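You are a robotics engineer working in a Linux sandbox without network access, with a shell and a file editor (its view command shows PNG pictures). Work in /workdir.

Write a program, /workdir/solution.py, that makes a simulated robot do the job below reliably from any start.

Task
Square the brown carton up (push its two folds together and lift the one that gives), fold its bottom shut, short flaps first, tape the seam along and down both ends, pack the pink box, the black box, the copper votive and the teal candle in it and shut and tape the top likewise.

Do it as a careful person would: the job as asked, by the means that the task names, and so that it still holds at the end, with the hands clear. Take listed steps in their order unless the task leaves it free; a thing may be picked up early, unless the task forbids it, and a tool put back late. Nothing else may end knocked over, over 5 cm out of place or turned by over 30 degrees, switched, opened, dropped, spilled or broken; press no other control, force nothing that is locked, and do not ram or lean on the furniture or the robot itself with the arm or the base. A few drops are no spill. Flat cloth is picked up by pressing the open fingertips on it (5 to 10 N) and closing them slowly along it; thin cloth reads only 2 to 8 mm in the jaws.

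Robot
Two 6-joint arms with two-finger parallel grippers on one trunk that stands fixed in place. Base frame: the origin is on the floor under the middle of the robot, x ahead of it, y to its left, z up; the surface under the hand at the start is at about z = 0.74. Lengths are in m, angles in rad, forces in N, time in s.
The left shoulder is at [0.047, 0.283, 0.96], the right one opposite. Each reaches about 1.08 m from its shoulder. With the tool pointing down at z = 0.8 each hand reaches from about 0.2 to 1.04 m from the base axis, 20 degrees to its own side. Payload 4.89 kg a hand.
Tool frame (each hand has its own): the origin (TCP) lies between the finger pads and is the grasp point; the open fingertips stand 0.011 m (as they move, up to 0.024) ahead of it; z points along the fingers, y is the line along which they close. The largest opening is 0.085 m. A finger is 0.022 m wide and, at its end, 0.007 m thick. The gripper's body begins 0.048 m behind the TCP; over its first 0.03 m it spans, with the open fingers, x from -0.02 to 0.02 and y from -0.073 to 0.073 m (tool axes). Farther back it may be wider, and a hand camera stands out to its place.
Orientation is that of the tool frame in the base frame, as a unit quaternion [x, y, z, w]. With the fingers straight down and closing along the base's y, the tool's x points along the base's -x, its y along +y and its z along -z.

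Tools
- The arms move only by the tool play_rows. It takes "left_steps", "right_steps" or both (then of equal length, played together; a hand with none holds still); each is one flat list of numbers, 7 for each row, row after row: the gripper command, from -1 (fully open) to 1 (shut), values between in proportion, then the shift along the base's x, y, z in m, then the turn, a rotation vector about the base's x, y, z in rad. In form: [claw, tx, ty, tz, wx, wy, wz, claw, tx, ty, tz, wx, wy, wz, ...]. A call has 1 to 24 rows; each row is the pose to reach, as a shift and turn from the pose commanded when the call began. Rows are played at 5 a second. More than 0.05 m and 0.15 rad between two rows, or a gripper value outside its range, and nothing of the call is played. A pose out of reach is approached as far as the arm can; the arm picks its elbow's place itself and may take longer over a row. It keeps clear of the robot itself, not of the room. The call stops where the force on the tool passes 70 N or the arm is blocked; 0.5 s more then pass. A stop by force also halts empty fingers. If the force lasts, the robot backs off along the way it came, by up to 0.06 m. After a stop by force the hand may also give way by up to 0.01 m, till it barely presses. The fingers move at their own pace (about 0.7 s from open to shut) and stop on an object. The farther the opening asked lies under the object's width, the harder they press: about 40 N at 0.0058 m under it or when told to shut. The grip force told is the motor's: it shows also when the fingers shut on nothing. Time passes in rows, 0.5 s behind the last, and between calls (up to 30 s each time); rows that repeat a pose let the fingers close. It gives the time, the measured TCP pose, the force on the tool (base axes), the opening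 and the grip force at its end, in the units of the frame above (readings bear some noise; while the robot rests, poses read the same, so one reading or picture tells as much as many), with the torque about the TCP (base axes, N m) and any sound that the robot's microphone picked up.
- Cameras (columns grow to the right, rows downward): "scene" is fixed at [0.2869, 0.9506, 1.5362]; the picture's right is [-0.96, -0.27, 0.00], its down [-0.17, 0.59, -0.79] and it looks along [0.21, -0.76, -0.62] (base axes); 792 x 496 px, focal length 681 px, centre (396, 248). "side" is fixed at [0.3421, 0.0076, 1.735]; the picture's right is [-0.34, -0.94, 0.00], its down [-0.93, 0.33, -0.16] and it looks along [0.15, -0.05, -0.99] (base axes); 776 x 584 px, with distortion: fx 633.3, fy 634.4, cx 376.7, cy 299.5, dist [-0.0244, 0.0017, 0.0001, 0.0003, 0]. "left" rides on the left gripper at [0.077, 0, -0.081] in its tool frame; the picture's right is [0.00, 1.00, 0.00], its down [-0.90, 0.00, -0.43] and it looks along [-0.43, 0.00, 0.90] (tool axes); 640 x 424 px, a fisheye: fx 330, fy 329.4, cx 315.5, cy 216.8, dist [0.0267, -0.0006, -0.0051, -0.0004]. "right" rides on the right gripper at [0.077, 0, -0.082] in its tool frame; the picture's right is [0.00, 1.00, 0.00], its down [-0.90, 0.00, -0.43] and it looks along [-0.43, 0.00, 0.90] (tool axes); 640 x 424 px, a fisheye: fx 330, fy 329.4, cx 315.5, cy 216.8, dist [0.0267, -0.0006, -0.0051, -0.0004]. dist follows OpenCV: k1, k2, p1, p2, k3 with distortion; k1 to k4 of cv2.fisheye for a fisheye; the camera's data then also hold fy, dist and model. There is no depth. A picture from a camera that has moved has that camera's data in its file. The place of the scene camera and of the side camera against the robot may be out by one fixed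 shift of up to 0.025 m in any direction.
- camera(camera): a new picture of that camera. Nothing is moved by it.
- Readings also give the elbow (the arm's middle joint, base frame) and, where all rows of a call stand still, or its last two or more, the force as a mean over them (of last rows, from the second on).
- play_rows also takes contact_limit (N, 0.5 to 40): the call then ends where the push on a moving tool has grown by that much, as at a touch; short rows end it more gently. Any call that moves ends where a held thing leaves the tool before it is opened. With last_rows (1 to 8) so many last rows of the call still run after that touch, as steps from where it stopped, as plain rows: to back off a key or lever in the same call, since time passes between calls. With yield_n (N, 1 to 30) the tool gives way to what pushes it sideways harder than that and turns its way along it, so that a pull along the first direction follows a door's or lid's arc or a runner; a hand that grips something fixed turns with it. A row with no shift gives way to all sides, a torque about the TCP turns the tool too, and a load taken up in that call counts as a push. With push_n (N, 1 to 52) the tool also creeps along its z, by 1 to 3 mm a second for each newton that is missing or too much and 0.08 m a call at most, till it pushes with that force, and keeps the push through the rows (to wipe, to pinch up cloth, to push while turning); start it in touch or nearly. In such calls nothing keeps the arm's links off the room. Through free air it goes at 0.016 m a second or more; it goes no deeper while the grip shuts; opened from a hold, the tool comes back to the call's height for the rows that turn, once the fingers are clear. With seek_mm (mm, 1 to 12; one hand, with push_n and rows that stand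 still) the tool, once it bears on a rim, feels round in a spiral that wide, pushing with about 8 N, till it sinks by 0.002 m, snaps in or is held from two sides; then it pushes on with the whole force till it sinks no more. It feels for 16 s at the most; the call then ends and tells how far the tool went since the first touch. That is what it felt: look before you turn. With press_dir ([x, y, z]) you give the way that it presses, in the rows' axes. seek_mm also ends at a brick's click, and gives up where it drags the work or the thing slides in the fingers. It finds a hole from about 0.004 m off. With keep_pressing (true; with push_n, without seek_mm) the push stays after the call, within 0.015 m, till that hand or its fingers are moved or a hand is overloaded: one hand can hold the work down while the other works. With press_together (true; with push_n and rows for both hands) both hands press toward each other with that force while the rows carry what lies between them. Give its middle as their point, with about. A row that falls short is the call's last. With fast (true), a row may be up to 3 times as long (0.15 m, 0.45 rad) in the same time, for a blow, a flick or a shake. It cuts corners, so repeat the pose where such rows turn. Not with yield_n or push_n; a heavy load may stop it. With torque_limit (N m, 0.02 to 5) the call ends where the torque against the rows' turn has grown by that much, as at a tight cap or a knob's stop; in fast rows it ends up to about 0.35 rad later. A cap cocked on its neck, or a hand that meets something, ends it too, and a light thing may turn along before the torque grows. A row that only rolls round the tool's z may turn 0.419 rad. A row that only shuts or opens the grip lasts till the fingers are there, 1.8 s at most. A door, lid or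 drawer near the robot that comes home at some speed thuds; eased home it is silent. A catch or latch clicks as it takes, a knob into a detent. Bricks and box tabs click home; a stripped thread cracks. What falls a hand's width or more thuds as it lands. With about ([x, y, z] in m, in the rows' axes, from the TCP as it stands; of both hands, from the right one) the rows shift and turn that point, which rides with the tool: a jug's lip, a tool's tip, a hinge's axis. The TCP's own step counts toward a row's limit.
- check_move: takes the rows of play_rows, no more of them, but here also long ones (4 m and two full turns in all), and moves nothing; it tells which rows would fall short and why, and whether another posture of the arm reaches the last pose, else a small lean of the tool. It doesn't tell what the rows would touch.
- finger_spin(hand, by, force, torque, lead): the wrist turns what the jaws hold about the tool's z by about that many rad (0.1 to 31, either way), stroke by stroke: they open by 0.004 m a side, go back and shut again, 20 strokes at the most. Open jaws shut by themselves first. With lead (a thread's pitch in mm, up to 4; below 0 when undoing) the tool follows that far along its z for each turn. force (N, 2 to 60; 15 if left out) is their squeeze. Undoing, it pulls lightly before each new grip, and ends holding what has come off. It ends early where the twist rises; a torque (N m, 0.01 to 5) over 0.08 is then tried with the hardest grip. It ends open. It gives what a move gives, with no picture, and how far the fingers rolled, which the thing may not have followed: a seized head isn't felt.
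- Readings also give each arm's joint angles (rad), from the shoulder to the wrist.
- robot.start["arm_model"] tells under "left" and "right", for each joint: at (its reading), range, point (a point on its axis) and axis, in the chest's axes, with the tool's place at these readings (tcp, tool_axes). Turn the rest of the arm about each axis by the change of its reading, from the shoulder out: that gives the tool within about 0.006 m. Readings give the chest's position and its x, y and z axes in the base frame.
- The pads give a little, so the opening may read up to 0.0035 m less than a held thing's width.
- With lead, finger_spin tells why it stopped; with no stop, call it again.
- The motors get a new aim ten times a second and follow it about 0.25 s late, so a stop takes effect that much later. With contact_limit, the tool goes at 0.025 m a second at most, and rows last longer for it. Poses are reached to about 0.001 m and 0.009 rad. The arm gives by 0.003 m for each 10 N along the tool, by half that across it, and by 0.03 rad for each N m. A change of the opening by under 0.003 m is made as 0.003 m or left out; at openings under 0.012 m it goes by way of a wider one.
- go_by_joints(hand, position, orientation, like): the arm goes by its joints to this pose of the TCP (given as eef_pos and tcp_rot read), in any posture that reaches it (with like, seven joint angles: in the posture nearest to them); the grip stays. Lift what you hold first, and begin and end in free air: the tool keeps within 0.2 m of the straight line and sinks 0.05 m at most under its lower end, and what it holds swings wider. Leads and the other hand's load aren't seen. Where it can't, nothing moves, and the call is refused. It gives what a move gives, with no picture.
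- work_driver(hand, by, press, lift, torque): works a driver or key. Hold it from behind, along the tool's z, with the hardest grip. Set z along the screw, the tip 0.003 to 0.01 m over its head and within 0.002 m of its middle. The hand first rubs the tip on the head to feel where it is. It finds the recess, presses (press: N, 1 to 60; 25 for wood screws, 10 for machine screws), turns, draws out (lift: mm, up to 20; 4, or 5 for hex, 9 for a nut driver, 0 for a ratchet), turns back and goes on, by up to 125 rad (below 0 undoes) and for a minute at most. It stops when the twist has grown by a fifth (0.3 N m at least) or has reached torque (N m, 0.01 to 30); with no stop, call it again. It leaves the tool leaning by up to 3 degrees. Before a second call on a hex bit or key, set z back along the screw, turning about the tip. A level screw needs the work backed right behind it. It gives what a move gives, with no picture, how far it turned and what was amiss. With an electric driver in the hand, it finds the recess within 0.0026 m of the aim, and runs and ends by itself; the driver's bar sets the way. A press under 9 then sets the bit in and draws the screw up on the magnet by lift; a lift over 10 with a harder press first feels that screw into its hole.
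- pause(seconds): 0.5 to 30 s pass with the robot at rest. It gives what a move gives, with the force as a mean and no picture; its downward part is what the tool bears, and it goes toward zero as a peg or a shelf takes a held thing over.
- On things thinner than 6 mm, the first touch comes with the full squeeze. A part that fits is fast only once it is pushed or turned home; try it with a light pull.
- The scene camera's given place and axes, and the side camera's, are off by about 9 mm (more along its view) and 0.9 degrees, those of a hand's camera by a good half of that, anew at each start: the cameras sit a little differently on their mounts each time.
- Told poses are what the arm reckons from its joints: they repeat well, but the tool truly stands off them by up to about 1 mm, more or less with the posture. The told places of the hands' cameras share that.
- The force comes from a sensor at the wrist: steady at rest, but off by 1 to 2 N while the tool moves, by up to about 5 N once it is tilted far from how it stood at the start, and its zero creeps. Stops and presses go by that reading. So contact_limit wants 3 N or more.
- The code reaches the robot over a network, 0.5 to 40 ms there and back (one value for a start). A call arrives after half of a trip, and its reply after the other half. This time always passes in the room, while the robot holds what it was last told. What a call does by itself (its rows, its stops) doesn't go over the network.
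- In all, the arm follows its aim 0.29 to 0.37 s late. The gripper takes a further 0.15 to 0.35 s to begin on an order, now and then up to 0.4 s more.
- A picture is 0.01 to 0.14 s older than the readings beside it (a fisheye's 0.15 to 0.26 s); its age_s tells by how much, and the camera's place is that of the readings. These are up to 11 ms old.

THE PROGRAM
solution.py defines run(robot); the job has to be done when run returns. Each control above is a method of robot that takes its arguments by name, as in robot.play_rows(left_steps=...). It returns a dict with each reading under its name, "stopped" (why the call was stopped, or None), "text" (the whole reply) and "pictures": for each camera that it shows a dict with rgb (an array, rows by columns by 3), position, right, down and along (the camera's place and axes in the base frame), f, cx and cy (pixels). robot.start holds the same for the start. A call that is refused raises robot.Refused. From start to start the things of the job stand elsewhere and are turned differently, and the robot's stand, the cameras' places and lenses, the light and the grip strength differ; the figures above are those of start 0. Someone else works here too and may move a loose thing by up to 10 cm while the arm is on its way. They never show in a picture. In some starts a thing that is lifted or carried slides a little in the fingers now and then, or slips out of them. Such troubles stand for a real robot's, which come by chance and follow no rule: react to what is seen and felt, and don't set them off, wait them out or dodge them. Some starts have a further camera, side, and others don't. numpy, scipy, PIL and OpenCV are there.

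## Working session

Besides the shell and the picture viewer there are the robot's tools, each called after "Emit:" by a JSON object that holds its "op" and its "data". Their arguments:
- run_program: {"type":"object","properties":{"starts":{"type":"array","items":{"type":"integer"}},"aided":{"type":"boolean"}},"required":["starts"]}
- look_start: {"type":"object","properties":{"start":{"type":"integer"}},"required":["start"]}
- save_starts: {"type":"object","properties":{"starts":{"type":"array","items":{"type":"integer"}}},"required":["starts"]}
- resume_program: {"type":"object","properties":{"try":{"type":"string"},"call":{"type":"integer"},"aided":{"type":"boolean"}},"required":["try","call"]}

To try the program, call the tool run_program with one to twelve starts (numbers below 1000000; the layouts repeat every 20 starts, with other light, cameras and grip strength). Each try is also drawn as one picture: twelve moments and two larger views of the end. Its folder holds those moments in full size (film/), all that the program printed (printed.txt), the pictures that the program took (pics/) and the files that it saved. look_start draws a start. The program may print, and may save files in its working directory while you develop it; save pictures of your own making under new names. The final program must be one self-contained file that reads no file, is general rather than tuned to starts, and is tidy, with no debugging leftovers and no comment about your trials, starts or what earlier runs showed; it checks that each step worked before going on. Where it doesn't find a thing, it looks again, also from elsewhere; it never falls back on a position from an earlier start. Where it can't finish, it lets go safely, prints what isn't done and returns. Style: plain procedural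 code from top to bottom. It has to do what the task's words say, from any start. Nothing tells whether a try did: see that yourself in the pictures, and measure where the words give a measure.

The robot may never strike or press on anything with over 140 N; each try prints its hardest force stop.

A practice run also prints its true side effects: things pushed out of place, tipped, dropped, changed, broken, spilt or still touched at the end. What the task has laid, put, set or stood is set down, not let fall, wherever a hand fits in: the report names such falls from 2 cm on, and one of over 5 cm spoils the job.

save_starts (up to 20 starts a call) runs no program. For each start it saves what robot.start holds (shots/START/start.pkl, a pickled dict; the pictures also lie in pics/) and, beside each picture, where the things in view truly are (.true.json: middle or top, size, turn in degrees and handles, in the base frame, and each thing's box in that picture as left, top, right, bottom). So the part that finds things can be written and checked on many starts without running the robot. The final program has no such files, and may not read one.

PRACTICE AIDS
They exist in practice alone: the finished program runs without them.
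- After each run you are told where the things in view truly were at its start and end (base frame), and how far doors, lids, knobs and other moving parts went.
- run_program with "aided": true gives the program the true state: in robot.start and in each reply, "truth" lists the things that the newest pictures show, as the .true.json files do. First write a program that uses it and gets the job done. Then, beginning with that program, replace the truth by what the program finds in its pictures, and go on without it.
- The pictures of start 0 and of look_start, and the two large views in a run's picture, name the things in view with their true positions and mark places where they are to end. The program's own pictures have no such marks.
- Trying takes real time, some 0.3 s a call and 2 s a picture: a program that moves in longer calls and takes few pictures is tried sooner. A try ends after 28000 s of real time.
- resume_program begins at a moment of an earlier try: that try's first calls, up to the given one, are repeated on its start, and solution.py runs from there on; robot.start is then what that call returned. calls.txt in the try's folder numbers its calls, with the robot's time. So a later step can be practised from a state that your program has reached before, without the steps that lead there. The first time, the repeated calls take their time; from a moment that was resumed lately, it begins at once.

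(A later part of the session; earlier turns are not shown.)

Emit:
{"op": "run_program", "data": {"starts": [416,301,310,409,311,304,205,208,417,418], "aided": true}}

```text
start 416: the program ran to its end; ended at 166 s after 67 calls; force stops 1, the hardest at 78 N; side effects: none; picture: runs/071_start416/film.png
truly, at the start (base frame, m): brown carton middle [0.325, 0.148, 0.742], turned -88.0 degrees; pink box middle [0.375, -0.142, 0.763], turned 1.0 degrees; brown carton inside top [0.28, 0.146, 0.823], turned -88.0 degrees; black box middle [0.619, -0.202, 0.757], turned 116.0 degrees; copper votive middle [0.273, -0.183, 0.771], turned 13.0 degrees; teal candle middle [0.407, -0.251, 0.773], turned -139.0 degrees; carton leaflet middle [0.711, 0.165, 0.873], turned -83.0 degrees; video lamp switch middle [0.65, -0.502, 1.033], slid to 0.008 (shut 0.0, open 0.008); brown carton right top flap middle [0.419, -0.034, 0.745], turned to -0.0 degrees (shut 90.0, open 0.0); brown carton back top flap middle [0.422, -0.009, 0.751], turned to 0.0 degrees (shut 90.0, open 0.0); brown carton right wall middle [0.332, -0.038, 0.745], turned to 2.0 degrees (shut 90.0, open 0.0); red tape gun middle [0.41, 0.378, 0.769], turned 9.0 degrees; brown carton back wall middle [0.331, -0.012, 0.751], turned to 178.0 degrees (shut 90.0, open 0.0); brown carton left top flap middle [0.411, 0.176, 0.748], turned to 0.0 degrees (shut 90.0, open 0.0); brown carton front top flap middle [0.416, 0.151, 0.742], turned to 0.0 degrees (shut 90.0, open 0.0)
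truly, at the end (base frame, m): brown carton middle [0.384, 0.032, 0.86], turned -162.0 degrees; pink box middle [0.316, -0.275, 0.763], turned 150.0 degrees; brown carton inside top [0.401, -0.022, 0.934], turned -162.0 degrees; black box middle [0.619, -0.202, 0.757], turned 116.0 degrees; copper votive middle [0.356, -0.196, 0.771], turned 18.0 degrees; teal candle middle [0.407, -0.251, 0.773], turned -139.0 degrees; brown carton back bottom flap middle [0.413, -0.077, 1.01], turned to -0.8 degrees (shut 90.0, open 0.0); brown carton right bottom flap middle [0.291, -0.038, 0.973], turned to -0.6 degrees (shut 90.0, open 0.0); brown carton front bottom flap middle [0.373, 0.068, 0.943], turned to 0.0 degrees (shut 90.0, open 0.0); brown carton left bottom flap middle [0.494, 0.026, 0.973], turned to 1.4 degrees (shut 90.0, open 0.0); brown carton back wall middle [0.424, -0.112, 0.927], turned to 92.1 degrees (shut 90.0, open 0.0)
truly, parts that move: video lamp switch slides from 0 (shut) to 8 (open) mm: 8 at the start, 8 to 8 on the way, 8 at the end; brown carton right top flap turns from 90 (shut) to 0 (open) degrees: -0 at the start, -1.2 to 0.5 on the way, -1.2 at the end; brown carton back top flap turns from 90 (shut) to 0 (open) degrees: 0 at the start, -2.8 to 10.7 on the way, 9.2 at the end; brown carton right wall turns from 90 (shut) to 0 (open) degrees: 2 at the start, 2 to 135 on the way, 87.9 at the end; brown carton back wall turns from 90 (shut) to 0 (open) degrees: 178 at the start, 45 to 178 on the way, 92.1 at the end; brown carton left top flap turns from 90 (shut) to 0 (open) degrees: 0 at the start, 0 to 0 on the way, -0 at the end; brown carton front top flap turns from 90 (shut) to 0 (open) degrees: 0 at the start, 0 to 1.2 on the way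, 1.2 at the end; brown carton right bottom flap turns from 90 (shut) to 0 (open) degrees: -0 at the start, -7.9 to -0 on the way, -0.6 at the end
FAILED 2 stand it on end Stuck('the carton could not be stood on end') t=156

start 301: the program ran to its end; ended at 877 s after 403 calls; force stops 0; side effects: none; picture: runs/071_start301/film.png
truly, at the start (base frame, m): pink box middle [0.548, -0.093, 0.763], turned -123.0 degrees; brown carton inside top [0.572, 0.257, 0.823], turned -100.0 degrees; black box middle [0.68, -0.137, 0.757], turned -122.0 degrees; copper votive middle [0.75, -0.015, 0.771], turned 84.0 degrees; teal candle middle [0.431, -0.127, 0.773], turned 147.0 degrees; red tape gun middle [0.607, 0.477, 0.769], turned 10.0 degrees; brown carton left bottom flap middle [0.534, 0.289, 0.748], turned to 0.0 degrees (shut 90.0, open 0.0); brown carton left wall middle [0.621, 0.274, 0.748], turned to 2.0 degrees (shut 90.0, open 0.0); brown carton front bottom flap middle [0.526, 0.265, 0.742], turned to 0.0 degrees (shut 90.0, open 0.0); brown carton left top flap middle [0.707, 0.259, 0.748], turned to 0.0 degrees (shut 90.0, open 0.0); brown carton front top flap middle [0.706, 0.234, 0.742], turned to 0.0 degrees (shut 90.0, open 0.0); brown carton right wall middle [0.584, 0.067, 0.745], turned to 2.0 degrees (shut 90.0, open 0.0); brown carton back wall middle [0.589, 0.092, 0.751], turned to 178.0 degrees (shut 90.0, open 0.0); brown carton right bottom flap middle [0.498, 0.082, 0.745], turned to -0.0 degrees (shut 90.0, open 0.0); brown carton right top flap middle [0.67, 0.052, 0.745], turned to -0.0 degrees (shut 90.0, open 0.0); brown carton back bottom flap middle [0.499, 0.108, 0.751], turned to 0.0 degrees (shut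 90.0, open 0.0)
truly, at the end (base frame, m): brown carton middle [0.514, 0.113, 0.792], turned 10.0 degrees; pink box middle [0.562, 0.067, 0.77], turned -80.0 degrees; brown carton inside top [0.527, 0.033, 0.748], turned 10.0 degrees; black box middle [0.502, -0.004, 0.764], turned 100.0 degrees; copper votive middle [0.578, -0.009, 0.778], turned -102.0 degrees; teal candle middle [0.486, 0.073, 0.78], turned -112.0 degrees; brown carton right top flap middle [0.596, 0.043, 0.839], turned to 89.9 degrees (shut 90.0, open 0.0); brown carton right wall middle [0.636, 0.051, 0.792], turned to 87.7 degrees (shut 90.0, open 0.0); brown carton back top flap middle [0.541, -0.007, 0.843], turned to 90.2 degrees (shut 90.0, open 0.0); brown carton front top flap middle [0.521, 0.073, 0.843], turned to 90.2 degrees (shut 90.0, open 0.0); brown carton back wall middle [0.547, -0.047, 0.792], turned to 92.3 degrees (shut 90.0, open 0.0); brown carton back bottom flap middle [0.541, -0.007, 0.742], turned to 90.0 degrees (shut 90.0, open 0.0); brown carton front bottom flap middle [0.521, 0.073, 0.742], turned to 90.0 degrees (shut 90.0, open 0.0); brown carton left top flap middle [0.465, 0.024, 0.839], turned to 89.9 degrees (shut 90.0, open 0.0); brown carton left bottom flap middle [0.465, 0.024, 0.745], turned to 89.7 degrees (shut 90.0, open 0.0); brown carton left wall middle [0.425, 0.015, 0.792], turned to 87.7 degrees (shut 90.0, open 0.0)
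truly, parts that move: brown carton left bottom flap turns from 90 (shut) to 0 (open) degrees: 0 at the start, -0.3 to 91.9 on the way, 89.7 at the end; brown carton left wall turns from 90 (shut) to 0 (open) degrees: 2 at the start, 2 to 135 on the way, 87.7 at the end; brown carton front bottom flap turns from 90 (shut) to 0 (open) degrees: 0 at the start, -27.6 to 90.3 on the way, 90 at the end; brown carton left top flap turns from 90 (shut) to 0 (open) degrees: 0 at the start, -47.1 to 90.2 on the way, 89.9 at the end; brown carton front top flap turns from 90 (shut) to 0 (open) degrees: 0 at the start, -45.9 to 90.3 on the way, 90.2 at the end; brown carton right wall turns from 90 (shut) to 0 (open) degrees: 2 at the start, 2 to 135 on the way, 87.7 at the end; brown carton back wall turns from 90 (shut) to 0 (open) degrees: 178 at the start, 45 to 178 on the way, 92.3 at the end; brown carton right bottom flap turns from 90 (shut) to 0 (open) degrees: -0 at the start, -0.1 to 92.7 on the way, 89.7 at the end
done 9 t=876

start 310: the program ran to its end; ended at 810 s after 345 calls; force stops 0; side effects: none; picture: runs/071_start310/film.png
truly, at the start (base frame, m): brown carton middle [0.456, 0.314, 0.742], turned -94.0 degrees; pink box middle [0.517, -0.006, 0.763], turned 13.0 degrees; brown carton inside top [0.412, 0.317, 0.823], turned -94.0 degrees; black box middle [0.648, -0.021, 0.757], turned 14.0 degrees; copper votive middle [0.474, -0.113, 0.771], turned 135.0 degrees; teal candle middle [0.39, -0.036, 0.773], turned 108.0 degrees; red tape gun middle [0.437, 0.551, 0.769], turned 13.0 degrees; video lamp switch middle [0.7, -0.352, 1.033], slid to 0.008 (shut 0.0, open 0.008); brown carton right top flap middle [0.53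, 0.123, 0.745], turned to -0.0 degrees (shut 90.0, open 0.0); brown carton back top flap middle [0.536, 0.148, 0.751], turned to 0.0 degrees (shut 90.0, open 0.0); brown carton right wall middle [0.443, 0.129, 0.745], turned to 2.0 degrees (shut 90.0, open 0.0); brown carton left top flap middle [0.545, 0.332, 0.748], turned to 0.0 degrees (shut 90.0, open 0.0); brown carton back wall middle [0.445, 0.154, 0.751], turned to 178.0 degrees (shut 90.0, open 0.0); brown carton left wall middle [0.458, 0.339, 0.748], turned to 2.0 degrees (shut 90.0, open 0.0); brown carton front top flap middle [0.547, 0.307, 0.742], turned to 0.0 degrees (shut 90.0, open 0.0); carton leaflet middle [0.758, 0.256, 0.873], turned -83.0 degrees
truly, at the end (base frame, m): brown carton middle [0.386, 0.079, 0.871], turned -166.0 degrees; pink box middle [0.765, -0.034, 0.763], turned -60.0 degrees; brown carton inside top [0.405, -0.001, 0.916], turned -166.0 degrees; black box middle [0.648, -0.021, 0.757], turned 14.0 degrees; copper votive middle [0.69, -0.125, 0.771], turned 90.0 degrees; teal candle middle [0.583, -0.124, 0.773], turned -102.0 degrees; brown carton back bottom flap middle [0.409, -0.042, 0.922], turned to 90.1 degrees (shut 90.0, open 0.0); brown carton right bottom flap middle [0.338, -0.019, 0.918], turned to 89.8 degrees (shut 90.0, open 0.0); brown carton back wall middle [0.419, -0.082, 0.871], turned to 92.3 degrees (shut 90.0, open 0.0); brown carton front bottom flap middle [0.396, 0.039, 0.922], turned to 90.1 degrees (shut 90.0, open 0.0); brown carton left bottom flap middle [0.466, 0.015, 0.918], turned to 89.8 degrees (shut 90.0, open 0.0); brown carton right wall middle [0.299, -0.027, 0.871], turned to 87.7 degrees (shut 90.0, open 0.0); brown carton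 left wall middle [0.506, 0.024, 0.871], turned to 87.7 degrees (shut 90.0, open 0.0); brown carton back top flap middle [0.419, -0.081, 0.78], turned to 0.8 degrees (shut 90.0, open 0.0); brown carton right top flap middle [0.298, -0.027, 0.784], turned to -0.0 degrees (shut 90.0, open 0.0); brown carton left top flap middle [0.506, 0.024, 0.784], turned to -0.0 degrees (shut 90.0, open 0.0)
truly, parts that move: video lamp switch slides from 0 (shut) to 8 (open) mm: 8 at the start, 8 to 8 on the way, 8 at the end; brown carton right top flap turns from 90 (shut) to 0 (open) degrees: -0 at the start, -0 to -0 on the way, -0 at the end; brown carton back top flap turns from 90 (shut) to 0 (open) degrees: 0 at the start, 0 to 2.1 on the way, 0.8 at the end; brown carton right wall turns from 90 (shut) to 0 (open) degrees: 2 at the start, 2 to 135 on the way, 87.7 at the end; brown carton left top flap turns from 90 (shut) to 0 (open) degrees: 0 at the start, 0 to 0 on the way, -0 at the end; brown carton back wall turns from 90 (shut) to 0 (open) degrees: 178 at the start, 45 to 178 on the way, 92.3 at the end; brown carton left wall turns from 90 (shut) to 0 (open) degrees: 2 at the start, 2 to 135 on the way, 87.7 at the end; brown carton front top flap turns from 90 (shut) to 0 (open) degrees: 0 at the start, 0 to 3 on the way, 2.5 at the end
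FAILED 4 tape its bottom Stuck('the tape does not hold') t=802

start 409: the program ran to its end; ended at 844 s after 381 calls; force stops 0; side effects: none; picture: runs/071_start409/film.png
truly, at the start (base frame, m): brown carton middle [0.751, 0.094, 0.742], turned -131.0 degrees; pink box middle [0.447, -0.234, 0.763], turned 43.0 degrees; brown carton inside top [0.717, 0.124, 0.823], turned -131.0 degrees; black box middle [0.359, -0.173, 0.757], turned 36.0 degrees; copper votive middle [0.423, -0.068, 0.771], turned -89.0 degrees; teal candle middle [0.382, 0.084, 0.773], turned -75.0 degrees; carton leaflet middle [0.744, -0.262, 0.873], turned -139.0 degrees; brown carton left bottom flap middle [0.701, 0.171, 0.748], turned to 0.0 degrees (shut 90.0, open 0.0); brown carton front bottom flap middle [0.682, 0.154, 0.742], turned to 0.0 degrees (shut 90.0, open 0.0); brown carton back top flap middle [0.715, -0.086, 0.751], turned to 0.0 degrees (shut 90.0, open 0.0); brown carton right wall middle [0.629, -0.046, 0.745], turned to 2.0 degrees (shut 90.0, open 0.0); brown carton back wall middle [0.646, -0.026, 0.751], turned to 178.0 degrees (shut 90.0, open 0.0); brown carton left wall middle [0.767, 0.113, 0.748], turned to 2.0 degrees (shut 90.0, open 0.0); red tape gun middle [0.87, 0.254, 0.769], turned -45.0 degrees; brown carton back bottom flap middle [0.577, 0.034, 0.751], turned to 0.0 degrees (shut 90.0, open 0.0); brown carton right bottom flap middle [0.563, 0.012, 0.745], turned to -0.0 degrees (shut 90.0, open 0.0)
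truly, at the end (base frame, m): brown carton middle [0.429, 0.054, 0.792], turned 18.0 degrees; pink box middle [0.484, 0.018, 0.77], turned 109.0 degrees; brown carton inside top [0.455, -0.023, 0.748], turned 18.0 degrees; black box middle [0.434, -0.06, 0.764], turned -71.0 degrees; copper votive middle [0.51, -0.053, 0.778], turned 94.0 degrees; teal candle middle [0.407, 0.011, 0.78], turned -85.0 degrees; brown carton right top flap middle [0.522, -0.003, 0.839], turned to 89.9 degrees (shut 90.0, open 0.0); brown carton right wall middle [0.56, 0.011, 0.792], turned to 87.6 degrees (shut 90.0, open 0.0); brown carton back top flap middle [0.474, -0.06, 0.843], turned to 90.2 degrees (shut 90.0, open 0.0); brown carton front top flap middle [0.442, 0.016, 0.843], turned to 90.2 degrees (shut 90.0, open 0.0); brown carton back wall middle [0.487, -0.099, 0.792], turned to 92.4 degrees (shut 90.0, open 0.0); brown carton back bottom flap middle [0.474, -0.06, 0.742], turned to 90.0 degrees (shut 90.0, open 0.0); brown carton front bottom flap middle [0.442, 0.016, 0.742], turned to 90.0 degrees (shut 90.0, open 0.0); brown carton left top flap middle [0.395, -0.042, 0.839], turned to 89.9 degrees (shut 90.0, open 0.0); brown carton left bottom flap middle [0.395, -0.042, 0.745], turned to 89.7 degrees (shut 90.0, open 0.0); brown carton left wall middle [0.357, -0.056, 0.792], turned to 87.6 degrees (shut 90.0, open 0.0)
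truly, parts that move: brown carton left bottom flap turns from 90 (shut) to 0 (open) degrees: 0 at the start, 0 to 92.7 on the way, 89.7 at the end; brown carton front bottom flap turns from 90 (shut) to 0 (open) degrees: 0 at the start, 0 to 90.3 on the way, 90 at the end; brown carton back top flap turns from 90 (shut) to 0 (open) degrees: 0 at the start, -47.6 to 90.3 on the way, 90.2 at the end; brown carton right wall turns from 90 (shut) to 0 (open) degrees: 2 at the start, 2 to 90.5 on the way, 87.6 at the end; brown carton back wall turns from 90 (shut) to 0 (open) degrees: 178 at the start, 45 to 178 on the way, 92.4 at the end; brown carton left wall turns from 90 (shut) to 0 (open) degrees: 2 at the start, 2 to 135 on the way, 87.6 at the end; brown carton back bottom flap turns from 90 (shut) to 0 (open) degrees: 0 at the start, 0 to 90.3 on the way, 90 at the end; brown carton right bottom flap turns from 90 (shut) to 0 (open) degrees: -0 at the start, -0.3 to 93.6 on the way, 89.7 at the end
done 9 t=844

start 311: the program ran to its end; ended at 856 s after 365 calls; force stops 0; side effects: none; picture: runs/071_start311/film.png
truly, at the start (base frame, m): brown carton middle [0.36, 0.323, 0.742], turned -80.0 degrees; pink box middle [0.538, 0.002, 0.763], turned -83.0 degrees; brown carton inside top [0.316, 0.315, 0.823], turned -80.0 degrees; black box middle [0.457, -0.081, 0.757], turned -113.0 degrees; copper votive middle [0.708, -0.117, 0.771], turned 37.0 degrees; teal candle middle [0.337, -0.116, 0.773], turned -37.0 degrees; red tape gun middle [0.46, 0.55, 0.769], turned 12.0 degrees; brown carton right top flap middle [0.478, 0.155, 0.745], turned to -0.0 degrees (shut 90.0, open 0.0); video lamp switch middle [0.7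, -0.352, 1.033], slid to 0.008 (shut 0.0, open 0.008); brown carton back top flap middle [0.477, 0.181, 0.751], turned to 0.0 degrees (shut 90.0, open 0.0); brown carton right wall middle [0.392, 0.14, 0.745], turned to 2.0 degrees (shut 90.0, open 0.0); carton leaflet middle [0.79, 0.198, 0.873], turned -81.0 degrees; brown carton back wall middle [0.387, 0.165, 0.751], turned to 178.0 degrees (shut 90.0, open 0.0); brown carton left top flap middle [0.442, 0.362, 0.748], turned to 0.0 degrees (shut 90.0, open 0.0); brown carton front top flap middle [0.45, 0.338, 0.742], turned to 0.0 degrees (shut 90.0, open 0.0); brown carton right bottom flap middle [0.305, 0.125, 0.745], turned to -0.0 degrees (shut 90.0, open 0.0)
truly, at the end (base frame, m): brown carton middle [0.459, 0.078, 0.792], turned 0.0 degrees; pink box middle [0.505, 0.024, 0.77], turned -88.0 degrees; brown carton inside top [0.459, -0.004, 0.748], turned 0.0 degrees; black box middle [0.434, -0.038, 0.764], turned 92.0 degrees; copper votive middle [0.508, -0.051, 0.778], turned -64.0 degrees; teal candle middle [0.429, 0.041, 0.78], turned 41.0 degrees; brown carton back top flap middle [0.466, -0.045, 0.843], turned to 90.2 degrees (shut 90.0, open 0.0); brown carton left top flap middle [0.396, -0.003, 0.839], turned to 89.9 degrees (shut 90.0, open 0.0); brown carton back wall middle [0.466, -0.086, 0.792], turned to 92.3 degrees (shut 90.0, open 0.0); brown carton right top flap middle [0.529, -0.006, 0.839], turned to 89.9 degrees (shut 90.0, open 0.0); brown carton front top flap middle [0.459, 0.037, 0.843], turned to 90.2 degrees (shut 90.0, open 0.0); brown carton left wall middle [0.356, -0.005, 0.792], turned to 87.7 degrees (shut 90.0, open 0.0); red tape gun middle [0.473, 0.554,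 0.769], turned 12.0 degrees; brown carton back bottom flap middle [0.466, -0.045, 0.742], turned to 90.0 degrees (shut 90.0, open 0.0); brown carton right wall middle [0.569, -0.004, 0.792], turned to 87.7 degrees (shut 90.0, open 0.0); brown carton left bottom flap middle [0.396, -0.003, 0.745], turned to 89.7 degrees (shut 90.0, open 0.0)
truly, parts that move: brown carton right top flap turns from 90 (shut) to 0 (open) degrees: -0 at the start, -41 to 90 on the way, 89.9 at the end; video lamp switch slides from 0 (shut) to 8 (open) mm: 8 at the start, 8 to 8 on the way, 8 at the end; brown carton back top flap turns from 90 (shut) to 0 (open) degrees: 0 at the start, -47.1 to 90.3 on the way, 90.2 at the end; brown carton right wall turns from 90 (shut) to 0 (open) degrees: 2 at the start, 2 to 90 on the way, 87.7 at the end; brown carton back wall turns from 90 (shut) to 0 (open) degrees: 178 at the start, 45 to 178 on the way, 92.3 at the end; brown carton left top flap turns from 90 (shut) to 0 (open) degrees: 0 at the start, -49.6 to 90.4 on the way, 89.9 at the end; brown carton front top flap turns from 90 (shut) to 0 (open) degrees: 0 at the start, -45 to 90.3 on the way, 90.2 at the end; brown carton right bottom flap turns from 90 (shut) to 0 (open) degrees: -0 at the start, -0.6 to 92.3 on the way, 89.7 at the end
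FAILED 9 tape its top Stuck('taping: stopped in row 5 (left hand): the arm was blocked (hand on something outside); the commanded pose is now the measured one') t=829

start 304: the program ran to its end; ended at 703 s after 311 calls; force stops 0; side effects: none; picture: runs/071_start304/film.png
truly, at the start (base frame, m): pink box middle [0.253, -0.196, 0.763], turned -48.0 degrees; brown carton inside top [0.307, 0.123, 0.823], turned -63.0 degrees; black box middle [0.567, -0.193, 0.757], turned -139.0 degrees; copper votive middle [0.433, -0.25, 0.771], turned -37.0 degrees; teal candle middle [0.347, -0.245, 0.773], turned 101.0 degrees; video lamp switch middle [0.65, -0.502, 1.033], slid to 0.008 (shut 0.0, open 0.008); red tape gun middle [0.436, 0.416, 0.769], turned 11.0 degrees; brown carton left top flap middle [0.413, 0.205, 0.748], turned to 0.0 degrees (shut 90.0, open 0.0); brown carton front top flap middle [0.428, 0.185, 0.742], turned to 0.0 degrees (shut 90.0, open 0.0); carton leaflet middle [0.743, 0.009, 0.873], turned -91.0 degrees; brown carton back top flap middle [0.501, 0.042, 0.751], turned to 0.0 degrees (shut 90.0, open 0.0); brown carton left wall middle [0.335, 0.166, 0.748], turned to 2.0 degrees (shut 90.0, open 0.0); brown carton right top flap middle [0.509, 0.018, 0.745], turned to -0.0 degrees (shut 90.0, open 0.0); video lamp middle [0.591, -0.6, 0.513], turned 90.0 degrees
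truly, at the end (base frame, m): brown carton middle [0.422, 0.093, 0.792], turned 19.0 degrees; pink box middle [0.478, 0.059, 0.77], turned 110.0 degrees; brown carton inside top [0.449, 0.016, 0.748], turned 19.0 degrees; black box middle [0.431, -0.025, 0.764], turned 111.0 degrees; copper votive middle [0.506, -0.016, 0.778], turned -106.0 degrees; teal candle middle [0.401, 0.052, 0.78], turned -165.0 degrees; brown carton right top flap middle [0.515, 0.037, 0.839], turned to 89.9 degrees (shut 90.0, open 0.0); brown carton right wall middle [0.553, 0.052, 0.792], turned to 87.6 degrees (shut 90.0, open 0.0); brown carton back top flap middle [0.469, -0.021, 0.843], turned to 90.0 degrees (shut 90.0, open 0.0); brown carton front top flap middle [0.435, 0.054, 0.843], turned to 90.2 degrees (shut 90.0, open 0.0); carton leaflet middle [0.743, 0.009, 0.873], turned -91.0 degrees; brown carton back wall middle [0.482, -0.06, 0.792], turned to 92.4 degrees (shut 90.0, open 0.0); brown carton back bottom flap middle [0.469, -0.021, 0.742], turned to 90.0 degrees (shut 90.0, open 0.0); brown carton front bottom flap middle [0.435, 0.054, 0.742], turned to 90.0 degrees (shut 90.0, open 0.0); brown carton left top flap middle [0.389, -0.004, 0.839], turned to 89.9 degrees (shut 90.0, open 0.0); brown carton left bottom flap middle [0.389, -0.004, 0.745], turned to 89.7 degrees (shut 90.0, open 0.0)
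truly, parts that move: video lamp switch slides from 0 (shut) to 8 (open) mm: 8 at the start, 8 to 8 on the way, 8 at the end; brown carton left top flap turns from 90 (shut) to 0 (open) degrees: 0 at the start, -46.1 to 90.9 on the way, 89.9 at the end; brown carton front top flap turns from 90 (shut) to 0 (open) degrees: 0 at the start, -44.7 to 90.3 on the way, 90.2 at the end; brown carton back top flap turns from 90 (shut) to 0 (open) degrees: 0 at the start, -46.6 to 90 on the way, 90 at the end; brown carton left wall turns from 90 (shut) to 0 (open) degrees: 2 at the start, 2 to 135 on the way, 87.6 at the end; brown carton right top flap turns from 90 (shut) to 0 (open) degrees: -0 at the start, -45.8 to 90 on the way, 89.9 at the end; brown carton back wall turns from 90 (shut) to 0 (open) degrees: 178 at the start, 45 to 178 on the way, 92.4 at the end; brown carton left bottom flap turns from 90 (shut) to 0 (open) degrees: 0 at the start, -0.6 to 92.8 on the way, 89.7 at the end
done 9 t=703

start 205: the program ran to its end; ended at 800 s after 347 calls; force stops 0; side effects: none; picture: runs/071_start205/film.png
truly, at the start (base frame, m): brown carton middle [0.495, 0.26, 0.742], turned -90.0 degrees; pink box middle [0.611, -0.085, 0.763], turned -166.0 degrees; brown carton inside top [0.45, 0.26, 0.823], turned -90.0 degrees; black box middle [0.465, -0.051, 0.757], turned 179.0 degrees; copper votive middle [0.5, -0.142, 0.771], turned -64.0 degrees; teal candle middle [0.411, -0.194, 0.773], turned -132.0 degrees; red tape gun middle [0.499, 0.474, 0.769], turned 10.0 degrees; brown carton right wall middle [0.495, 0.075, 0.745], turned to 2.0 degrees (shut 90.0, open 0.0); brown carton back top flap middle [0.586, 0.1, 0.751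], turned to 0.0 degrees (shut 90.0, open 0.0); brown carton left top flap middle [0.582, 0.285, 0.748], turned to 0.0 degrees (shut 90.0, open 0.0); brown carton left wall middle [0.495, 0.285, 0.748], turned to 2.0 degrees (shut 90.0, open 0.0); brown carton back wall middle [0.495, 0.1, 0.751], turned to 178.0 degrees (shut 90.0, open 0.0); brown carton front top flap middle [0.586, 0.26, 0.742], turned to 0.0 degrees (shut 90.0, open 0.0); brown carton right bottom flap middle [0.408, 0.075, 0.745], turned to -0.0 degrees (shut 90.0, open 0.0); brown carton left bottom flap middle [0.408, 0.285, 0.748], turned to 0.0 degrees (shut 90.0, open 0.0); brown carton back bottom flap middle [0.404, 0.1, 0.751], turned to 0.0 degrees (shut 90.0, open 0.0)
truly, at the end (base frame, m): brown carton middle [0.505, 0.124, 0.792], turned 10.0 degrees; pink box middle [0.553, 0.079, 0.77], turned -79.0 degrees; brown carton inside top [0.519, 0.044, 0.748], turned 10.0 degrees; black box middle [0.495, 0.007, 0.764], turned 101.0 degrees; copper votive middle [0.57, 0.003, 0.778], turned -111.0 degrees; teal candle middle [0.478, 0.081, 0.78], turned -46.0 degrees; brown carton right top flap middle [0.588, 0.055, 0.839], turned to 89.9 degrees (shut 90.0, open 0.0); brown carton right wall middle [0.628, 0.064, 0.792], turned to 87.6 degrees (shut 90.0, open 0.0); brown carton back top flap middle [0.533, 0.005, 0.843], turned to 90.2 degrees (shut 90.0, open 0.0); brown carton front top flap middle [0.512, 0.084, 0.843], turned to 90.2 degrees (shut 90.0, open 0.0); brown carton back wall middle [0.54, -0.035, 0.792], turned to 92.4 degrees (shut 90.0, open 0.0); brown carton back bottom flap middle [0.533, 0.005, 0.742], turned to 90.0 degrees (shut 90.0, open 0.0); brown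 carton front bottom flap middle [0.512, 0.084, 0.742], turned to 90.0 degrees (shut 90.0, open 0.0); brown carton left top flap middle [0.457, 0.034, 0.839], turned to 89.9 degrees (shut 90.0, open 0.0); carton leaflet middle [0.834, 0.18, 0.873], turned -90.0 degrees; brown carton left bottom flap middle [0.457, 0.034, 0.745], turned to 89.7 degrees (shut 90.0, open 0.0)
truly, parts that move: brown carton right wall turns from 90 (shut) to 0 (open) degrees: 2 at the start, 2 to 90.1 on the way, 87.6 at the end; brown carton back top flap turns from 90 (shut) to 0 (open) degrees: 0 at the start, -47.7 to 90.3 on the way, 90.2 at the end; brown carton left top flap turns from 90 (shut) to 0 (open) degrees: 0 at the start, -49.9 to 90.3 on the way, 89.9 at the end; brown carton left wall turns from 90 (shut) to 0 (open) degrees: 2 at the start, 2 to 135 on the way, 87.6 at the end; brown carton back wall turns from 90 (shut) to 0 (open) degrees: 178 at the start, 45 to 178 on the way, 92.4 at the end; brown carton front top flap turns from 90 (shut) to 0 (open) degrees: 0 at the start, -41.5 to 90.3 on the way, 90.2 at the end; brown carton right bottom flap turns from 90 (shut) to 0 (open) degrees: -0 at the start, -0 to 91.9 on the way, 89.7 at the end; brown carton left bottom flap turns from 90 (shut) to 0 (open) degrees: 0 at the start, -0.1 to 91.7 on the way, 89.7 at the end
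done 9 t=800

start 208: the program ran to its end; ended at 759 s after 340 calls; force stops 0; side effects: none; picture: runs/071_start208/film.png
truly, at the start (base frame, m): brown carton middle [0.445, 0.21, 0.742], turned -90.0 degrees; pink box middle [0.531, -0.113, 0.763], turned 18.0 degrees; brown carton inside top [0.4, 0.21, 0.823], turned -90.0 degrees; black box middle [0.521, -0.215, 0.757], turned -92.0 degrees; copper votive middle [0.287, -0.189, 0.771], turned 3.0 degrees; teal candle middle [0.637, -0.169, 0.773], turned -4.0 degrees; red tape gun middle [0.449, 0.424, 0.769], turned 10.0 degrees; video lamp switch middle [0.7, -0.452, 1.033], slid to 0.008 (shut 0.0, open 0.008); brown carton right top flap middle [0.532, 0.025, 0.745], turned to -0.0 degrees (shut 90.0, open 0.0); brown carton back top flap middle [0.536, 0.05, 0.751], turned to 0.0 degrees (shut 90.0, open 0.0); brown carton right wall middle [0.445, 0.025, 0.745], turned to 2.0 degrees (shut 90.0, open 0.0); brown carton left top flap middle [0.532, 0.235, 0.748], turned to 0.0 degrees (shut 90.0, open 0.0); carton leaflet middle [0.784, 0.13, 0.873], turned -90.0 degrees; brown carton back wall middle [0.445, 0.05, 0.751], turned to 178.0 degrees (shut 90.0, open 0.0); brown carton front top flap middle [0.536, 0.21, 0.742], turned to 0.0 degrees (shut 90.0, open 0.0); brown carton left wall middle [0.445, 0.235, 0.748], turned to 2.0 degrees (shut 90.0, open 0.0)
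truly, at the end (base frame, m): brown carton middle [0.433, 0.13, 0.792], turned 18.0 degrees; pink box middle [0.489, 0.092, 0.77], turned -72.0 degrees; brown carton inside top [0.458, 0.053, 0.748], turned 18.0 degrees; black box middle [0.438, 0.014, 0.764], turned 108.0 degrees; copper votive middle [0.514, 0.019, 0.778], turned -69.0 degrees; teal candle middle [0.413, 0.086, 0.78], turned 88.0 degrees; brown carton right top flap middle [0.525, 0.072, 0.839], turned to 89.9 degrees (shut 90.0, open 0.0); brown carton right wall middle [0.563, 0.086, 0.792], turned to 87.7 degrees (shut 90.0, open 0.0); brown carton back top flap middle [0.477, 0.015, 0.843], turned to 90.2 degrees (shut 90.0, open 0.0); brown carton front top flap middle [0.446, 0.092, 0.843], turned to 90.2 degrees (shut 90.0, open 0.0); brown carton back wall middle [0.489, -0.023, 0.792], turned to 92.3 degrees (shut 90.0, open 0.0); carton leaflet middle [0.784, 0.13, 0.873], turned -90.0 degrees; brown carton back bottom flap middle [0.477, 0.015, 0.742], turned to 90.0 degrees (shut 90.0, open 0.0); brown carton front bottom flap middle [0.446, 0.092, 0.742], turned to 90.0 degrees (shut 90.0, open 0.0); brown carton left top flap middle [0.398, 0.035, 0.839], turned to 89.9 degrees (shut 90.0, open 0.0); brown carton left bottom flap middle [0.398, 0.035, 0.745], turned to 89.7 degrees (shut 90.0, open 0.0)
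truly, parts that move: video lamp switch slides from 0 (shut) to 8 (open) mm: 8 at the start, 8 to 8 on the way, 8 at the end; brown carton right top flap turns from 90 (shut) to 0 (open) degrees: -0 at the start, -45.1 to 90 on the way, 89.9 at the end; brown carton back top flap turns from 90 (shut) to 0 (open) degrees: 0 at the start, -47.1 to 90.3 on the way, 90.2 at the end; brown carton right wall turns from 90 (shut) to 0 (open) degrees: 2 at the start, 2 to 90 on the way, 87.7 at the end; brown carton left top flap turns from 90 (shut) to 0 (open) degrees: 0 at the start, -45.8 to 90 on the way, 89.9 at the end; brown carton back wall turns from 90 (shut) to 0 (open) degrees: 178 at the start, 45 to 178 on the way, 92.3 at the end; brown carton front top flap turns from 90 (shut) to 0 (open) degrees: 0 at the start, -43.7 to 90.3 on the way, 90.2 at the end; brown carton left wall turns from 90 (shut) to 0 (open) degrees: 2 at the start, 2 to 135 on the way, 87.7 at the end
done 9 t=759

start 417: the program ran to its end; ended at 809 s after 356 calls; force stops 0; side effects: none; picture: runs/071_start417/film.png
truly, at the start (base frame, m): brown carton middle [0.572, 0.183, 0.742], turned -89.0 degrees; pink box middle [0.569, -0.149, 0.763], turned -9.0 degrees; brown carton inside top [0.527, 0.182, 0.823], turned -89.0 degrees; black box middle [0.55, -0.246, 0.757], turned -49.0 degrees; copper votive middle [0.395, -0.101, 0.771], turned 59.0 degrees; teal candle middle [0.367, -0.264, 0.773], turned 177.0 degrees; brown carton left bottom flap middle [0.484, 0.207, 0.748], turned to 0.0 degrees (shut 90.0, open 0.0); brown carton left wall middle [0.571, 0.209, 0.748], turned to 2.0 degrees (shut 90.0, open 0.0); brown carton front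 bottom flap middle [0.48, 0.181, 0.742], turned to 0.0 degrees (shut 90.0, open 0.0); red tape gun middle [0.547, 0.402, 0.769], turned 5.0 degrees; brown carton left top flap middle [0.659, 0.21, 0.748], turned to 0.0 degrees (shut 90.0, open 0.0); brown carton front top flap middle [0.663, 0.185, 0.742], turned to 0.0 degrees (shut 90.0, open 0.0); brown carton right bottom flap middle [0.488, -0.003, 0.745], turned to -0.0 degrees (shut 90.0, open 0.0); brown carton back bottom flap middle [0.484, 0.022, 0.751], turned to 0.0 degrees (shut 90.0, open 0.0); brown carton back wall middle [0.575, 0.024, 0.751], turned to 178.0 degrees (shut 90.0, open 0.0); video lamp switch middle [0.75, -0.502, 1.033], slid to 0.008 (shut 0.0, open 0.008)
truly, at the end (base frame, m): brown carton middle [0.432, 0.104, 0.792], turned 18.0 degrees; pink box middle [0.489, 0.066, 0.77], turned -72.0 degrees; brown carton inside top [0.458, 0.026, 0.748], turned 18.0 degrees; black box middle [0.439, -0.011, 0.764], turned -72.0 degrees; copper votive middle [0.514, -0.005, 0.778], turned -29.0 degrees; teal candle middle [0.412, 0.062, 0.78], turned -75.0 degrees; brown carton right top flap middle [0.524, 0.046, 0.839], turned to 89.9 degrees (shut 90.0, open 0.0); brown carton right wall middle [0.562, 0.06, 0.792], turned to 87.6 degrees (shut 90.0, open 0.0); brown carton back top flap middle [0.477, -0.011, 0.843], turned to 90.2 degrees (shut 90.0, open 0.0); brown carton front top flap middle [0.445, 0.065, 0.843], turned to 90.2 degrees (shut 90.0, open 0.0); brown carton back wall middle [0.489, -0.05, 0.792], turned to 92.4 degrees (shut 90.0, open 0.0); brown carton back bottom flap middle [0.477, -0.011, 0.742], turned to 90.0 degrees (shut 90.0, open 0.0); brown carton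 front bottom flap middle [0.445, 0.065, 0.742], turned to 90.0 degrees (shut 90.0, open 0.0); brown carton left top flap middle [0.397, 0.008, 0.839], turned to 89.9 degrees (shut 90.0, open 0.0); brown carton left bottom flap middle [0.397, 0.008, 0.745], turned to 89.7 degrees (shut 90.0, open 0.0); carton leaflet middle [0.851, -0.006, 0.873], turned -92.0 degrees
truly, parts that move: brown carton left bottom flap turns from 90 (shut) to 0 (open) degrees: 0 at the start, -0.5 to 92.3 on the way, 89.7 at the end; brown carton left wall turns from 90 (shut) to 0 (open) degrees: 2 at the start, 2 to 135 on the way, 87.6 at the end; brown carton front bottom flap turns from 90 (shut) to 0 (open) degrees: 0 at the start, 0 to 90.3 on the way, 90 at the end; brown carton left top flap turns from 90 (shut) to 0 (open) degrees: 0 at the start, -42 to 90.6 on the way, 89.9 at the end; brown carton front top flap turns from 90 (shut) to 0 (open) degrees: 0 at the start, -43.1 to 90.3 on the way, 90.2 at the end; brown carton right bottom flap turns from 90 (shut) to 0 (open) degrees: -0 at the start, -0.1 to 92.9 on the way, 89.7 at the end; brown carton back bottom flap turns from 90 (shut) to 0 (open) degrees: 0 at the start, 0 to 90.3 on the way, 90 at the end; brown carton back wall turns from 90 (shut) to 0 (open) degrees: 178 at the start, 45 to 178 on the way, 92.4 at the end
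done 9 t=809

start 418: the program ran to its end; ended at 265 s after 120 calls; force stops 0; side effects: none; picture: runs/071_start418/film.png
truly, at the start (base frame, m): brown carton middle [0.44, 0.158, 0.742], turned -69.0 degrees; pink box middle [0.475, -0.168, 0.763], turned -79.0 degrees; brown carton inside top [0.399, 0.142, 0.823], turned -69.0 degrees; black box middle [0.586, -0.229, 0.757], turned -179.0 degrees; copper votive middle [0.335, -0.186, 0.771], turned -73.0 degrees; teal candle middle [0.393, -0.284, 0.773], turned 137.0 degrees; red tape gun middle [0.553, 0.401, 0.769], turned -13.0 degrees; brown carton left top flap middle [0.513, 0.213, 0.748], turned to 0.0 degrees (shut 90.0, open 0.0); brown carton front top flap middle [0.525, 0.191, 0.742], turned to 0.0 degrees (shut 90.0, open 0.0); brown carton left wall middle [0.431, 0.182, 0.748], turned to 2.0 degrees (shut 90.0, open 0.0); brown carton back top flap middle [0.583, 0.042, 0.751], turned to 0.0 degrees (shut 90.0, open 0.0); brown carton right bottom flap middle [0.425, -0.046, 0.745], turned to -0.0 degrees (shut 90.0, open 0.0); brown carton right wall middle [0.507, -0.014, 0.745], turned to 2.0 degrees (shut 90.0, open 0.0); carton leaflet middle [0.828, 0.025, 0.873], turned -82.0 degrees; brown carton back wall middle [0.498, 0.009, 0.751], turned to 178.0 degrees (shut 90.0, open 0.0); brown carton back bottom flap middle [0.412, -0.024, 0.751], turned to 0.0 degrees (shut 90.0, open 0.0)
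truly, at the end (base frame, m): brown carton middle [0.468, 0.08, 0.871], turned -168.0 degrees; pink box middle [0.466, -0.2, 0.763], turned -30.0 degrees; brown carton inside top [0.485, 0.0, 0.916], turned -168.0 degrees; black box middle [0.586, -0.229, 0.757], turned -179.0 degrees; copper votive middle [0.335, -0.186, 0.771], turned -73.0 degrees; teal candle middle [0.393, -0.284, 0.773], turned 137.0 degrees; brown carton left bottom flap middle [0.547, 0.014, 0.919], turned to 88.7 degrees (shut 90.0, open 0.0); brown carton front bottom flap middle [0.475, 0.048, 0.947], turned to 52.5 degrees (shut 90.0, open 0.0); brown carton back bottom flap middle [0.49, -0.05, 0.947], turned to 52.3 degrees (shut 90.0, open 0.0); brown carton left wall middle [0.587, 0.021, 0.871], turned to 88.0 degrees (shut 90.0, open 0.0); brown carton right bottom flap middle [0.418, -0.016, 0.919], turned to 88.7 degrees (shut 90.0, open 0.0); brown carton back wall middle [0.497, -0.081, 0.871], turned to 92.0 degrees (shut 90.0, open 0.0); brown carton right wall middle [0.378, -0.023, 0.871], turned to 88.0 degrees (shut 90.0, open 0.0); brown carton left top flap middle [0.587, 0.021, 0.784], turned to -0.0 degrees (shut 90.0, open 0.0); brown carton front top flap middle [0.469, 0.079, 0.78], turned to 1.5 degrees (shut 90.0, open 0.0); brown carton back top flap middle [0.497, -0.081, 0.78], turned to 0.2 degrees (shut 90.0, open 0.0)
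truly, parts that move: brown carton left top flap turns from 90 (shut) to 0 (open) degrees: 0 at the start, 0 to 0 on the way, -0 at the end; brown carton front top flap turns from 90 (shut) to 0 (open) degrees: 0 at the start, 0 to 3.2 on the way, 1.5 at the end; brown carton left wall turns from 90 (shut) to 0 (open) degrees: 2 at the start, 2 to 135 on the way, 88 at the end; brown carton back top flap turns from 90 (shut) to 0 (open) degrees: 0 at the start, -0.3 to 1 on the way, 0.2 at the end; brown carton right bottom flap turns from 90 (shut) to 0 (open) degrees: -0 at the start, -0 to 92.5 on the way, 88.7 at the end; brown carton right wall turns from 90 (shut) to 0 (open) degrees: 2 at the start, 2 to 90.6 on the way, 88 at the end; brown carton back wall turns from 90 (shut) to 0 (open) degrees: 178 at the start, 45 to 178 on the way, 92 at the end; brown carton back bottom flap turns from 90 (shut) to 0 (open) degrees: 0 at the start, 0 to 90.3 on the way, 52.3 at the end
FAILED 4 tape its bottom Stuck('the gun is not to be found') t=256
```

```bash
cd /workdir; cat lg | head -20; awk '$1>=100' runs/071_start416/log.txt | cut -c1-250 | head -50
```

```text
#!/usr/bin/env python3
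"""lg RUN [FIRST [LAST]] [-q]: compact log"""
import sys,glob,re
a=[x for x in sys.argv[1:] if x[0]!='-']; q='-q' in sys.argv
d=sorted(glob.glob('/workdir/runs/'+a[0]))[-1]; lo=int(a[1]) if len(a)>1 else 0; hi=int(a[2]) if len(a)>2 else (lo if len(a)>1 else 99)
k=-1; out=[]; last={}; lt=None
for l in open(d+'/log.txt'):
    l=l.rstrip()
    m=re.search(r'===== (\d+)',l)
    if m: k=int(m[1])
    if not lo<=k<=hi or l.startswith(('    ~','  File "/nix')) or l.strip().startswith(('~','^')): continue
    l=re.sub(r'; the commanded pose.*| \(the readings.*','',l).replace('the force on the tool changed by as much as was asked','TOUCH').replace('stopped in row','@').replace(', ',',')
    l=re.sub(r'stops so far[^|]*\|?','',l); l=re.sub(r' +',' ',l)
    if ' . l[' in l:
        if q and '@' not in l and 'heard' not in l: continue
        for h in 'lr':
            m=re.search(h+r'\[([^]]*)\] F\[([^]]*)\] o(\d+)(g\d+)?',l); p=list(map(float,(m[1]+','+m[2]+','+m[3]).split(',')))
            if h in last and max(abs(x-y) for x,y in zip(p,last[h]))<1.6: l=l.replace(m[0],'')
            else: last[h]=p; l=l.replace(m[0],'%s[%s] F%s o%s'%(h,m[1],','.join('%d'%round(x) for x in p[3:6]),m[3]+(m[4] or '')))
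        out.append(re.sub(r' +',' ',l.replace(' . ',' '))[:200])
 103.5    . l[403, 212, 915] F[-0.8, 0.1, -0.3] o50 r[381, -11, 878] F[-0.7, -5.8, 16.0] o52g4 
 104.7    . l[403, 212, 914] F[-0.9, 0.1, -0.6] o50 r[378, -38, 897] F[0.1, 1.5, 1.5] o50 stopped in row 4 (right hand): the held thing left the tool; the commanded pose is now the measured one
 106.3    . l[403, 212, 914] F[-0.8, 0.0, -0.4] o50 r[372, -99, 933] F[0.3, 0.6, -0.9] o50 
 107.6    . l[404, 223, 984] F[-0.9, 0.0, -1.0] o50 r[371, -110, 1003] F[-0.1, -0.6, -0.7] o50 
 114.0    . l[316, 99, 1129] F[-0.1, 0.5, -0.2] o50 r[317, -122, 1128] F[1.2, 0.2, -0.8] o50 
 114.0   pic 13 left TRUE [0.376, -0.007, 0.742] -96.0 0 bbf=0 btf=0 bw=91 fbf=0 lbf=0 ltf=0 lw=88 rbf=0 rtf=0 rw=88
 114.0   pic 14 right TRUE [0.376, -0.007, 0.742] -96.0 0 bbf=0 btf=0 bw=91 fbf=0 lbf=0 ltf=0 lw=88 rbf=0 rtf=0 rw=88
 114.0 lying [ 0.377 -0.009 -5.765  1.327  0.779  0.081  0.899 -0.5  ] 0.585 0.794
 114.0 lying [ 0.377 -0.009 -5.771  1.405  0.692  0.068  0.879 -0.536] 0.406 0.82
 114.0 lying [ 0.379  0.014 -5.476 13.867  9.525  0.028 -2.726 -2.205] 0.288 0.578
 114.0 ===== 2 stand it on end
 122.5    . l[230, 112, 870] F[2.9, 0.3, -0.8] o46 r[208, -101, 870] F[0.5, -0.2, 1.3] o46 
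 125.8    . l[275, 109, 824] F[2.6, 0.6, -0.9] o46 r[255, -104, 824] F[0.3, -0.5, 1.4] o46 
 128.1    . l[275, 109, 824] F[2.4, 0.4, -1.2] o4g17 r[255, -104, 824] F[0.4, -0.5, 1.0] o4g17 
 132.9    . l[523, 9, 1038] F[0.4, -0.4, 1.7] o4g16 r[318, -49, 1038] F[-1.0, -0.1, 1.2] o4g16 
 134.8    . l[527, 10, 994] F[1.4, 0.5, 3.3] o4g17 r[323, -48, 1016] F[-4.1, 1.1, 5.6] o4g17 stops so far: 1, the hardest at 78 N | stopped in row 7 (right hand): the force on the tool passed its limit at 78 N (the readings are from after the stop); 
 137.1    . l[527, 8, 994] F[0.3, -0.1, 3.2] o30 r[323, -48, 1016] F[-0.9, -0.2, -1.6] o30 stops so far: 1, the hardest at 78 N
 138.4    . l[539, -35, 1046] F[-0.8, 0.0, 0.8] o30 r[333, -91, 1068] F[-1.4, -0.4, -2.0] o30 stops so far: 1, the hardest at 78 N
 145.7    . l[313, 101, 1128] F[0.0, 0.4, 0.0] o30 r[314, -119, 1126] F[-0.1, 0.4, -0.7] o30 stops so far: 1, the hardest at 78 N
 145.7   pic 15 left TRUE [0.384, 0.032, 0.86] -162.0 66 bbf=0 btf=9 bw=92 fbf=0 ftf=1 lbf=1 lw=87 rbf=0 rtf=-1 rw=87
 145.7   pic 16 right TRUE [0.384, 0.032, 0.86] -162.0 66 bbf=0 btf=9 bw=92 fbf=0 ftf=1 lbf=1 lw=87 rbf=0 rtf=-1 rw=87
 145.7 sleeve [  0.421  -0.029 -12.66    7.991   9.522 -17.772  -7.97  -18.516] 0.212 0.212
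 145.7 lying [ 0.422 -0.126 16.788  1.958  1.629  0.401  0.    15.593] 0.204 0.292
 145.7 lying [ 0.393  0.021 18.79  37.85  -0.    32.67  -2.639 -0.222] 0.245 0.154
 145.7 lying [  0.416   0.025   6.035  37.663 -10.416  19.412   0.305  -1.487] 0.222 0.219
 150.4    . l[277, 18, 1222] F[-0.6, 0.6, 0.3] o30 r[217, -170, 1164] F[-0.1, 0.1, -0.8] o30 stops so far: 1, the hardest at 78 N
 150.4   pic 17 left TRUE [0.384, 0.032, 0.86] -162.0 66 bbf=0 btf=9 bw=92 fbf=0 lbf=1 lw=87 rbf=0 rtf=-1 rw=87
 150.4   pic 18 right TRUE [0.384, 0.032, 0.86] -162.0 66 bbf=0 btf=9 bw=92 fbf=0 lbf=1 lw=87 rbf=0 rtf=-1 rw=87
 150.4 sleeve [  0.414  -0.031  -7.572  -1.499   6.824  -5.468 -12.42  -22.869] 0.321 0.352
 150.4 lying [  0.293  -0.043   1.48    6.789   6.203  17.38  -12.315  30.637] 0.252 0.271
 150.4 lying [ 0.419 -0.029 17.447  8.282  3.968 20.782  9.486 13.103] 0.32 0.392
 150.4 lying [  0.291  -0.001   3.709  33.951 -35.095  26.477  -7.274  29.755] 0.275 0.339
 156.2    . l[378, 183, 1242] F[-0.4, 0.1, -0.3] o30 r[377, -200, 1241] F[0.4, 0.7, -0.3] o30 stops so far: 1, the hardest at 78 N
 156.2   pic 19 left TRUE [0.384, 0.032, 0.86] -162.0 66 bbf=0 btf=9 bw=92 fbf=0 lbf=1 lw=87 rbf=0 rtf=-1 rw=87
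 156.2   pic 20 right TRUE [0.384, 0.032, 0.86] -162.0 66 bbf=0 btf=9 bw=92 fbf=0 lbf=1 lw=87 rbf=0 rtf=-1 rw=87
 156.2 sleeve [ 0.414 -0.061 17.48   4.55   6.433 18.579  1.323  0.   ] 0.278 0.417
 156.2 lying [ 0.419 -0.126 16.866  1.021  2.501  0.216 -6.033 -1.953] 0.228 0.359
 156.2 lying [ 0.424 -0.146 14.584 15.456  6.464  7.641  0.    16.416] 0.202 0.381
 156.2 lying [  0.412  -0.006  18.346  35.52   -1.246  -0.681  -2.997 -11.592] 0.189 0.362
 156.2 Traceback (most recent call last):
  File "solution.py", line 2150, in run
    step()
    ~~~~^^
  File "solution.py", line 1717, in stand_on_end
    raise Stuck('the carton could not be stood on end')
<run_path>.Stuck: the carton could not be stood on end
 156.2   pic 21 scene TRUE [0.384, 0.032, 0.86] -162.0 66 bbf=0 btf=9 bw=92 fbf=0 lbf=1 lw=87 rbf=0 rtf=-1 rw=87
 162.0    . l[378, 183, 1242] F[-0.5, 0.1, 0.0] o30 r[377, -200, 1321] F[0.9, 0.0, -1.1] o30 stops so far: 1, the hardest at 78 N
 165.8    . l[377, 183, 1322] F[-0.4, 0.6, 0.3] o30 r[377, -200, 1320] F[0.8, 0.1, -1.1] o30 stops so far: 1, the hardest at 78 N
 165.8   pic 22 scene TRUE [0.384, 0.032, 0.86] -162.0 66 bbf=0 bw=92 fbf=0 lbf=1 rbf=0
```

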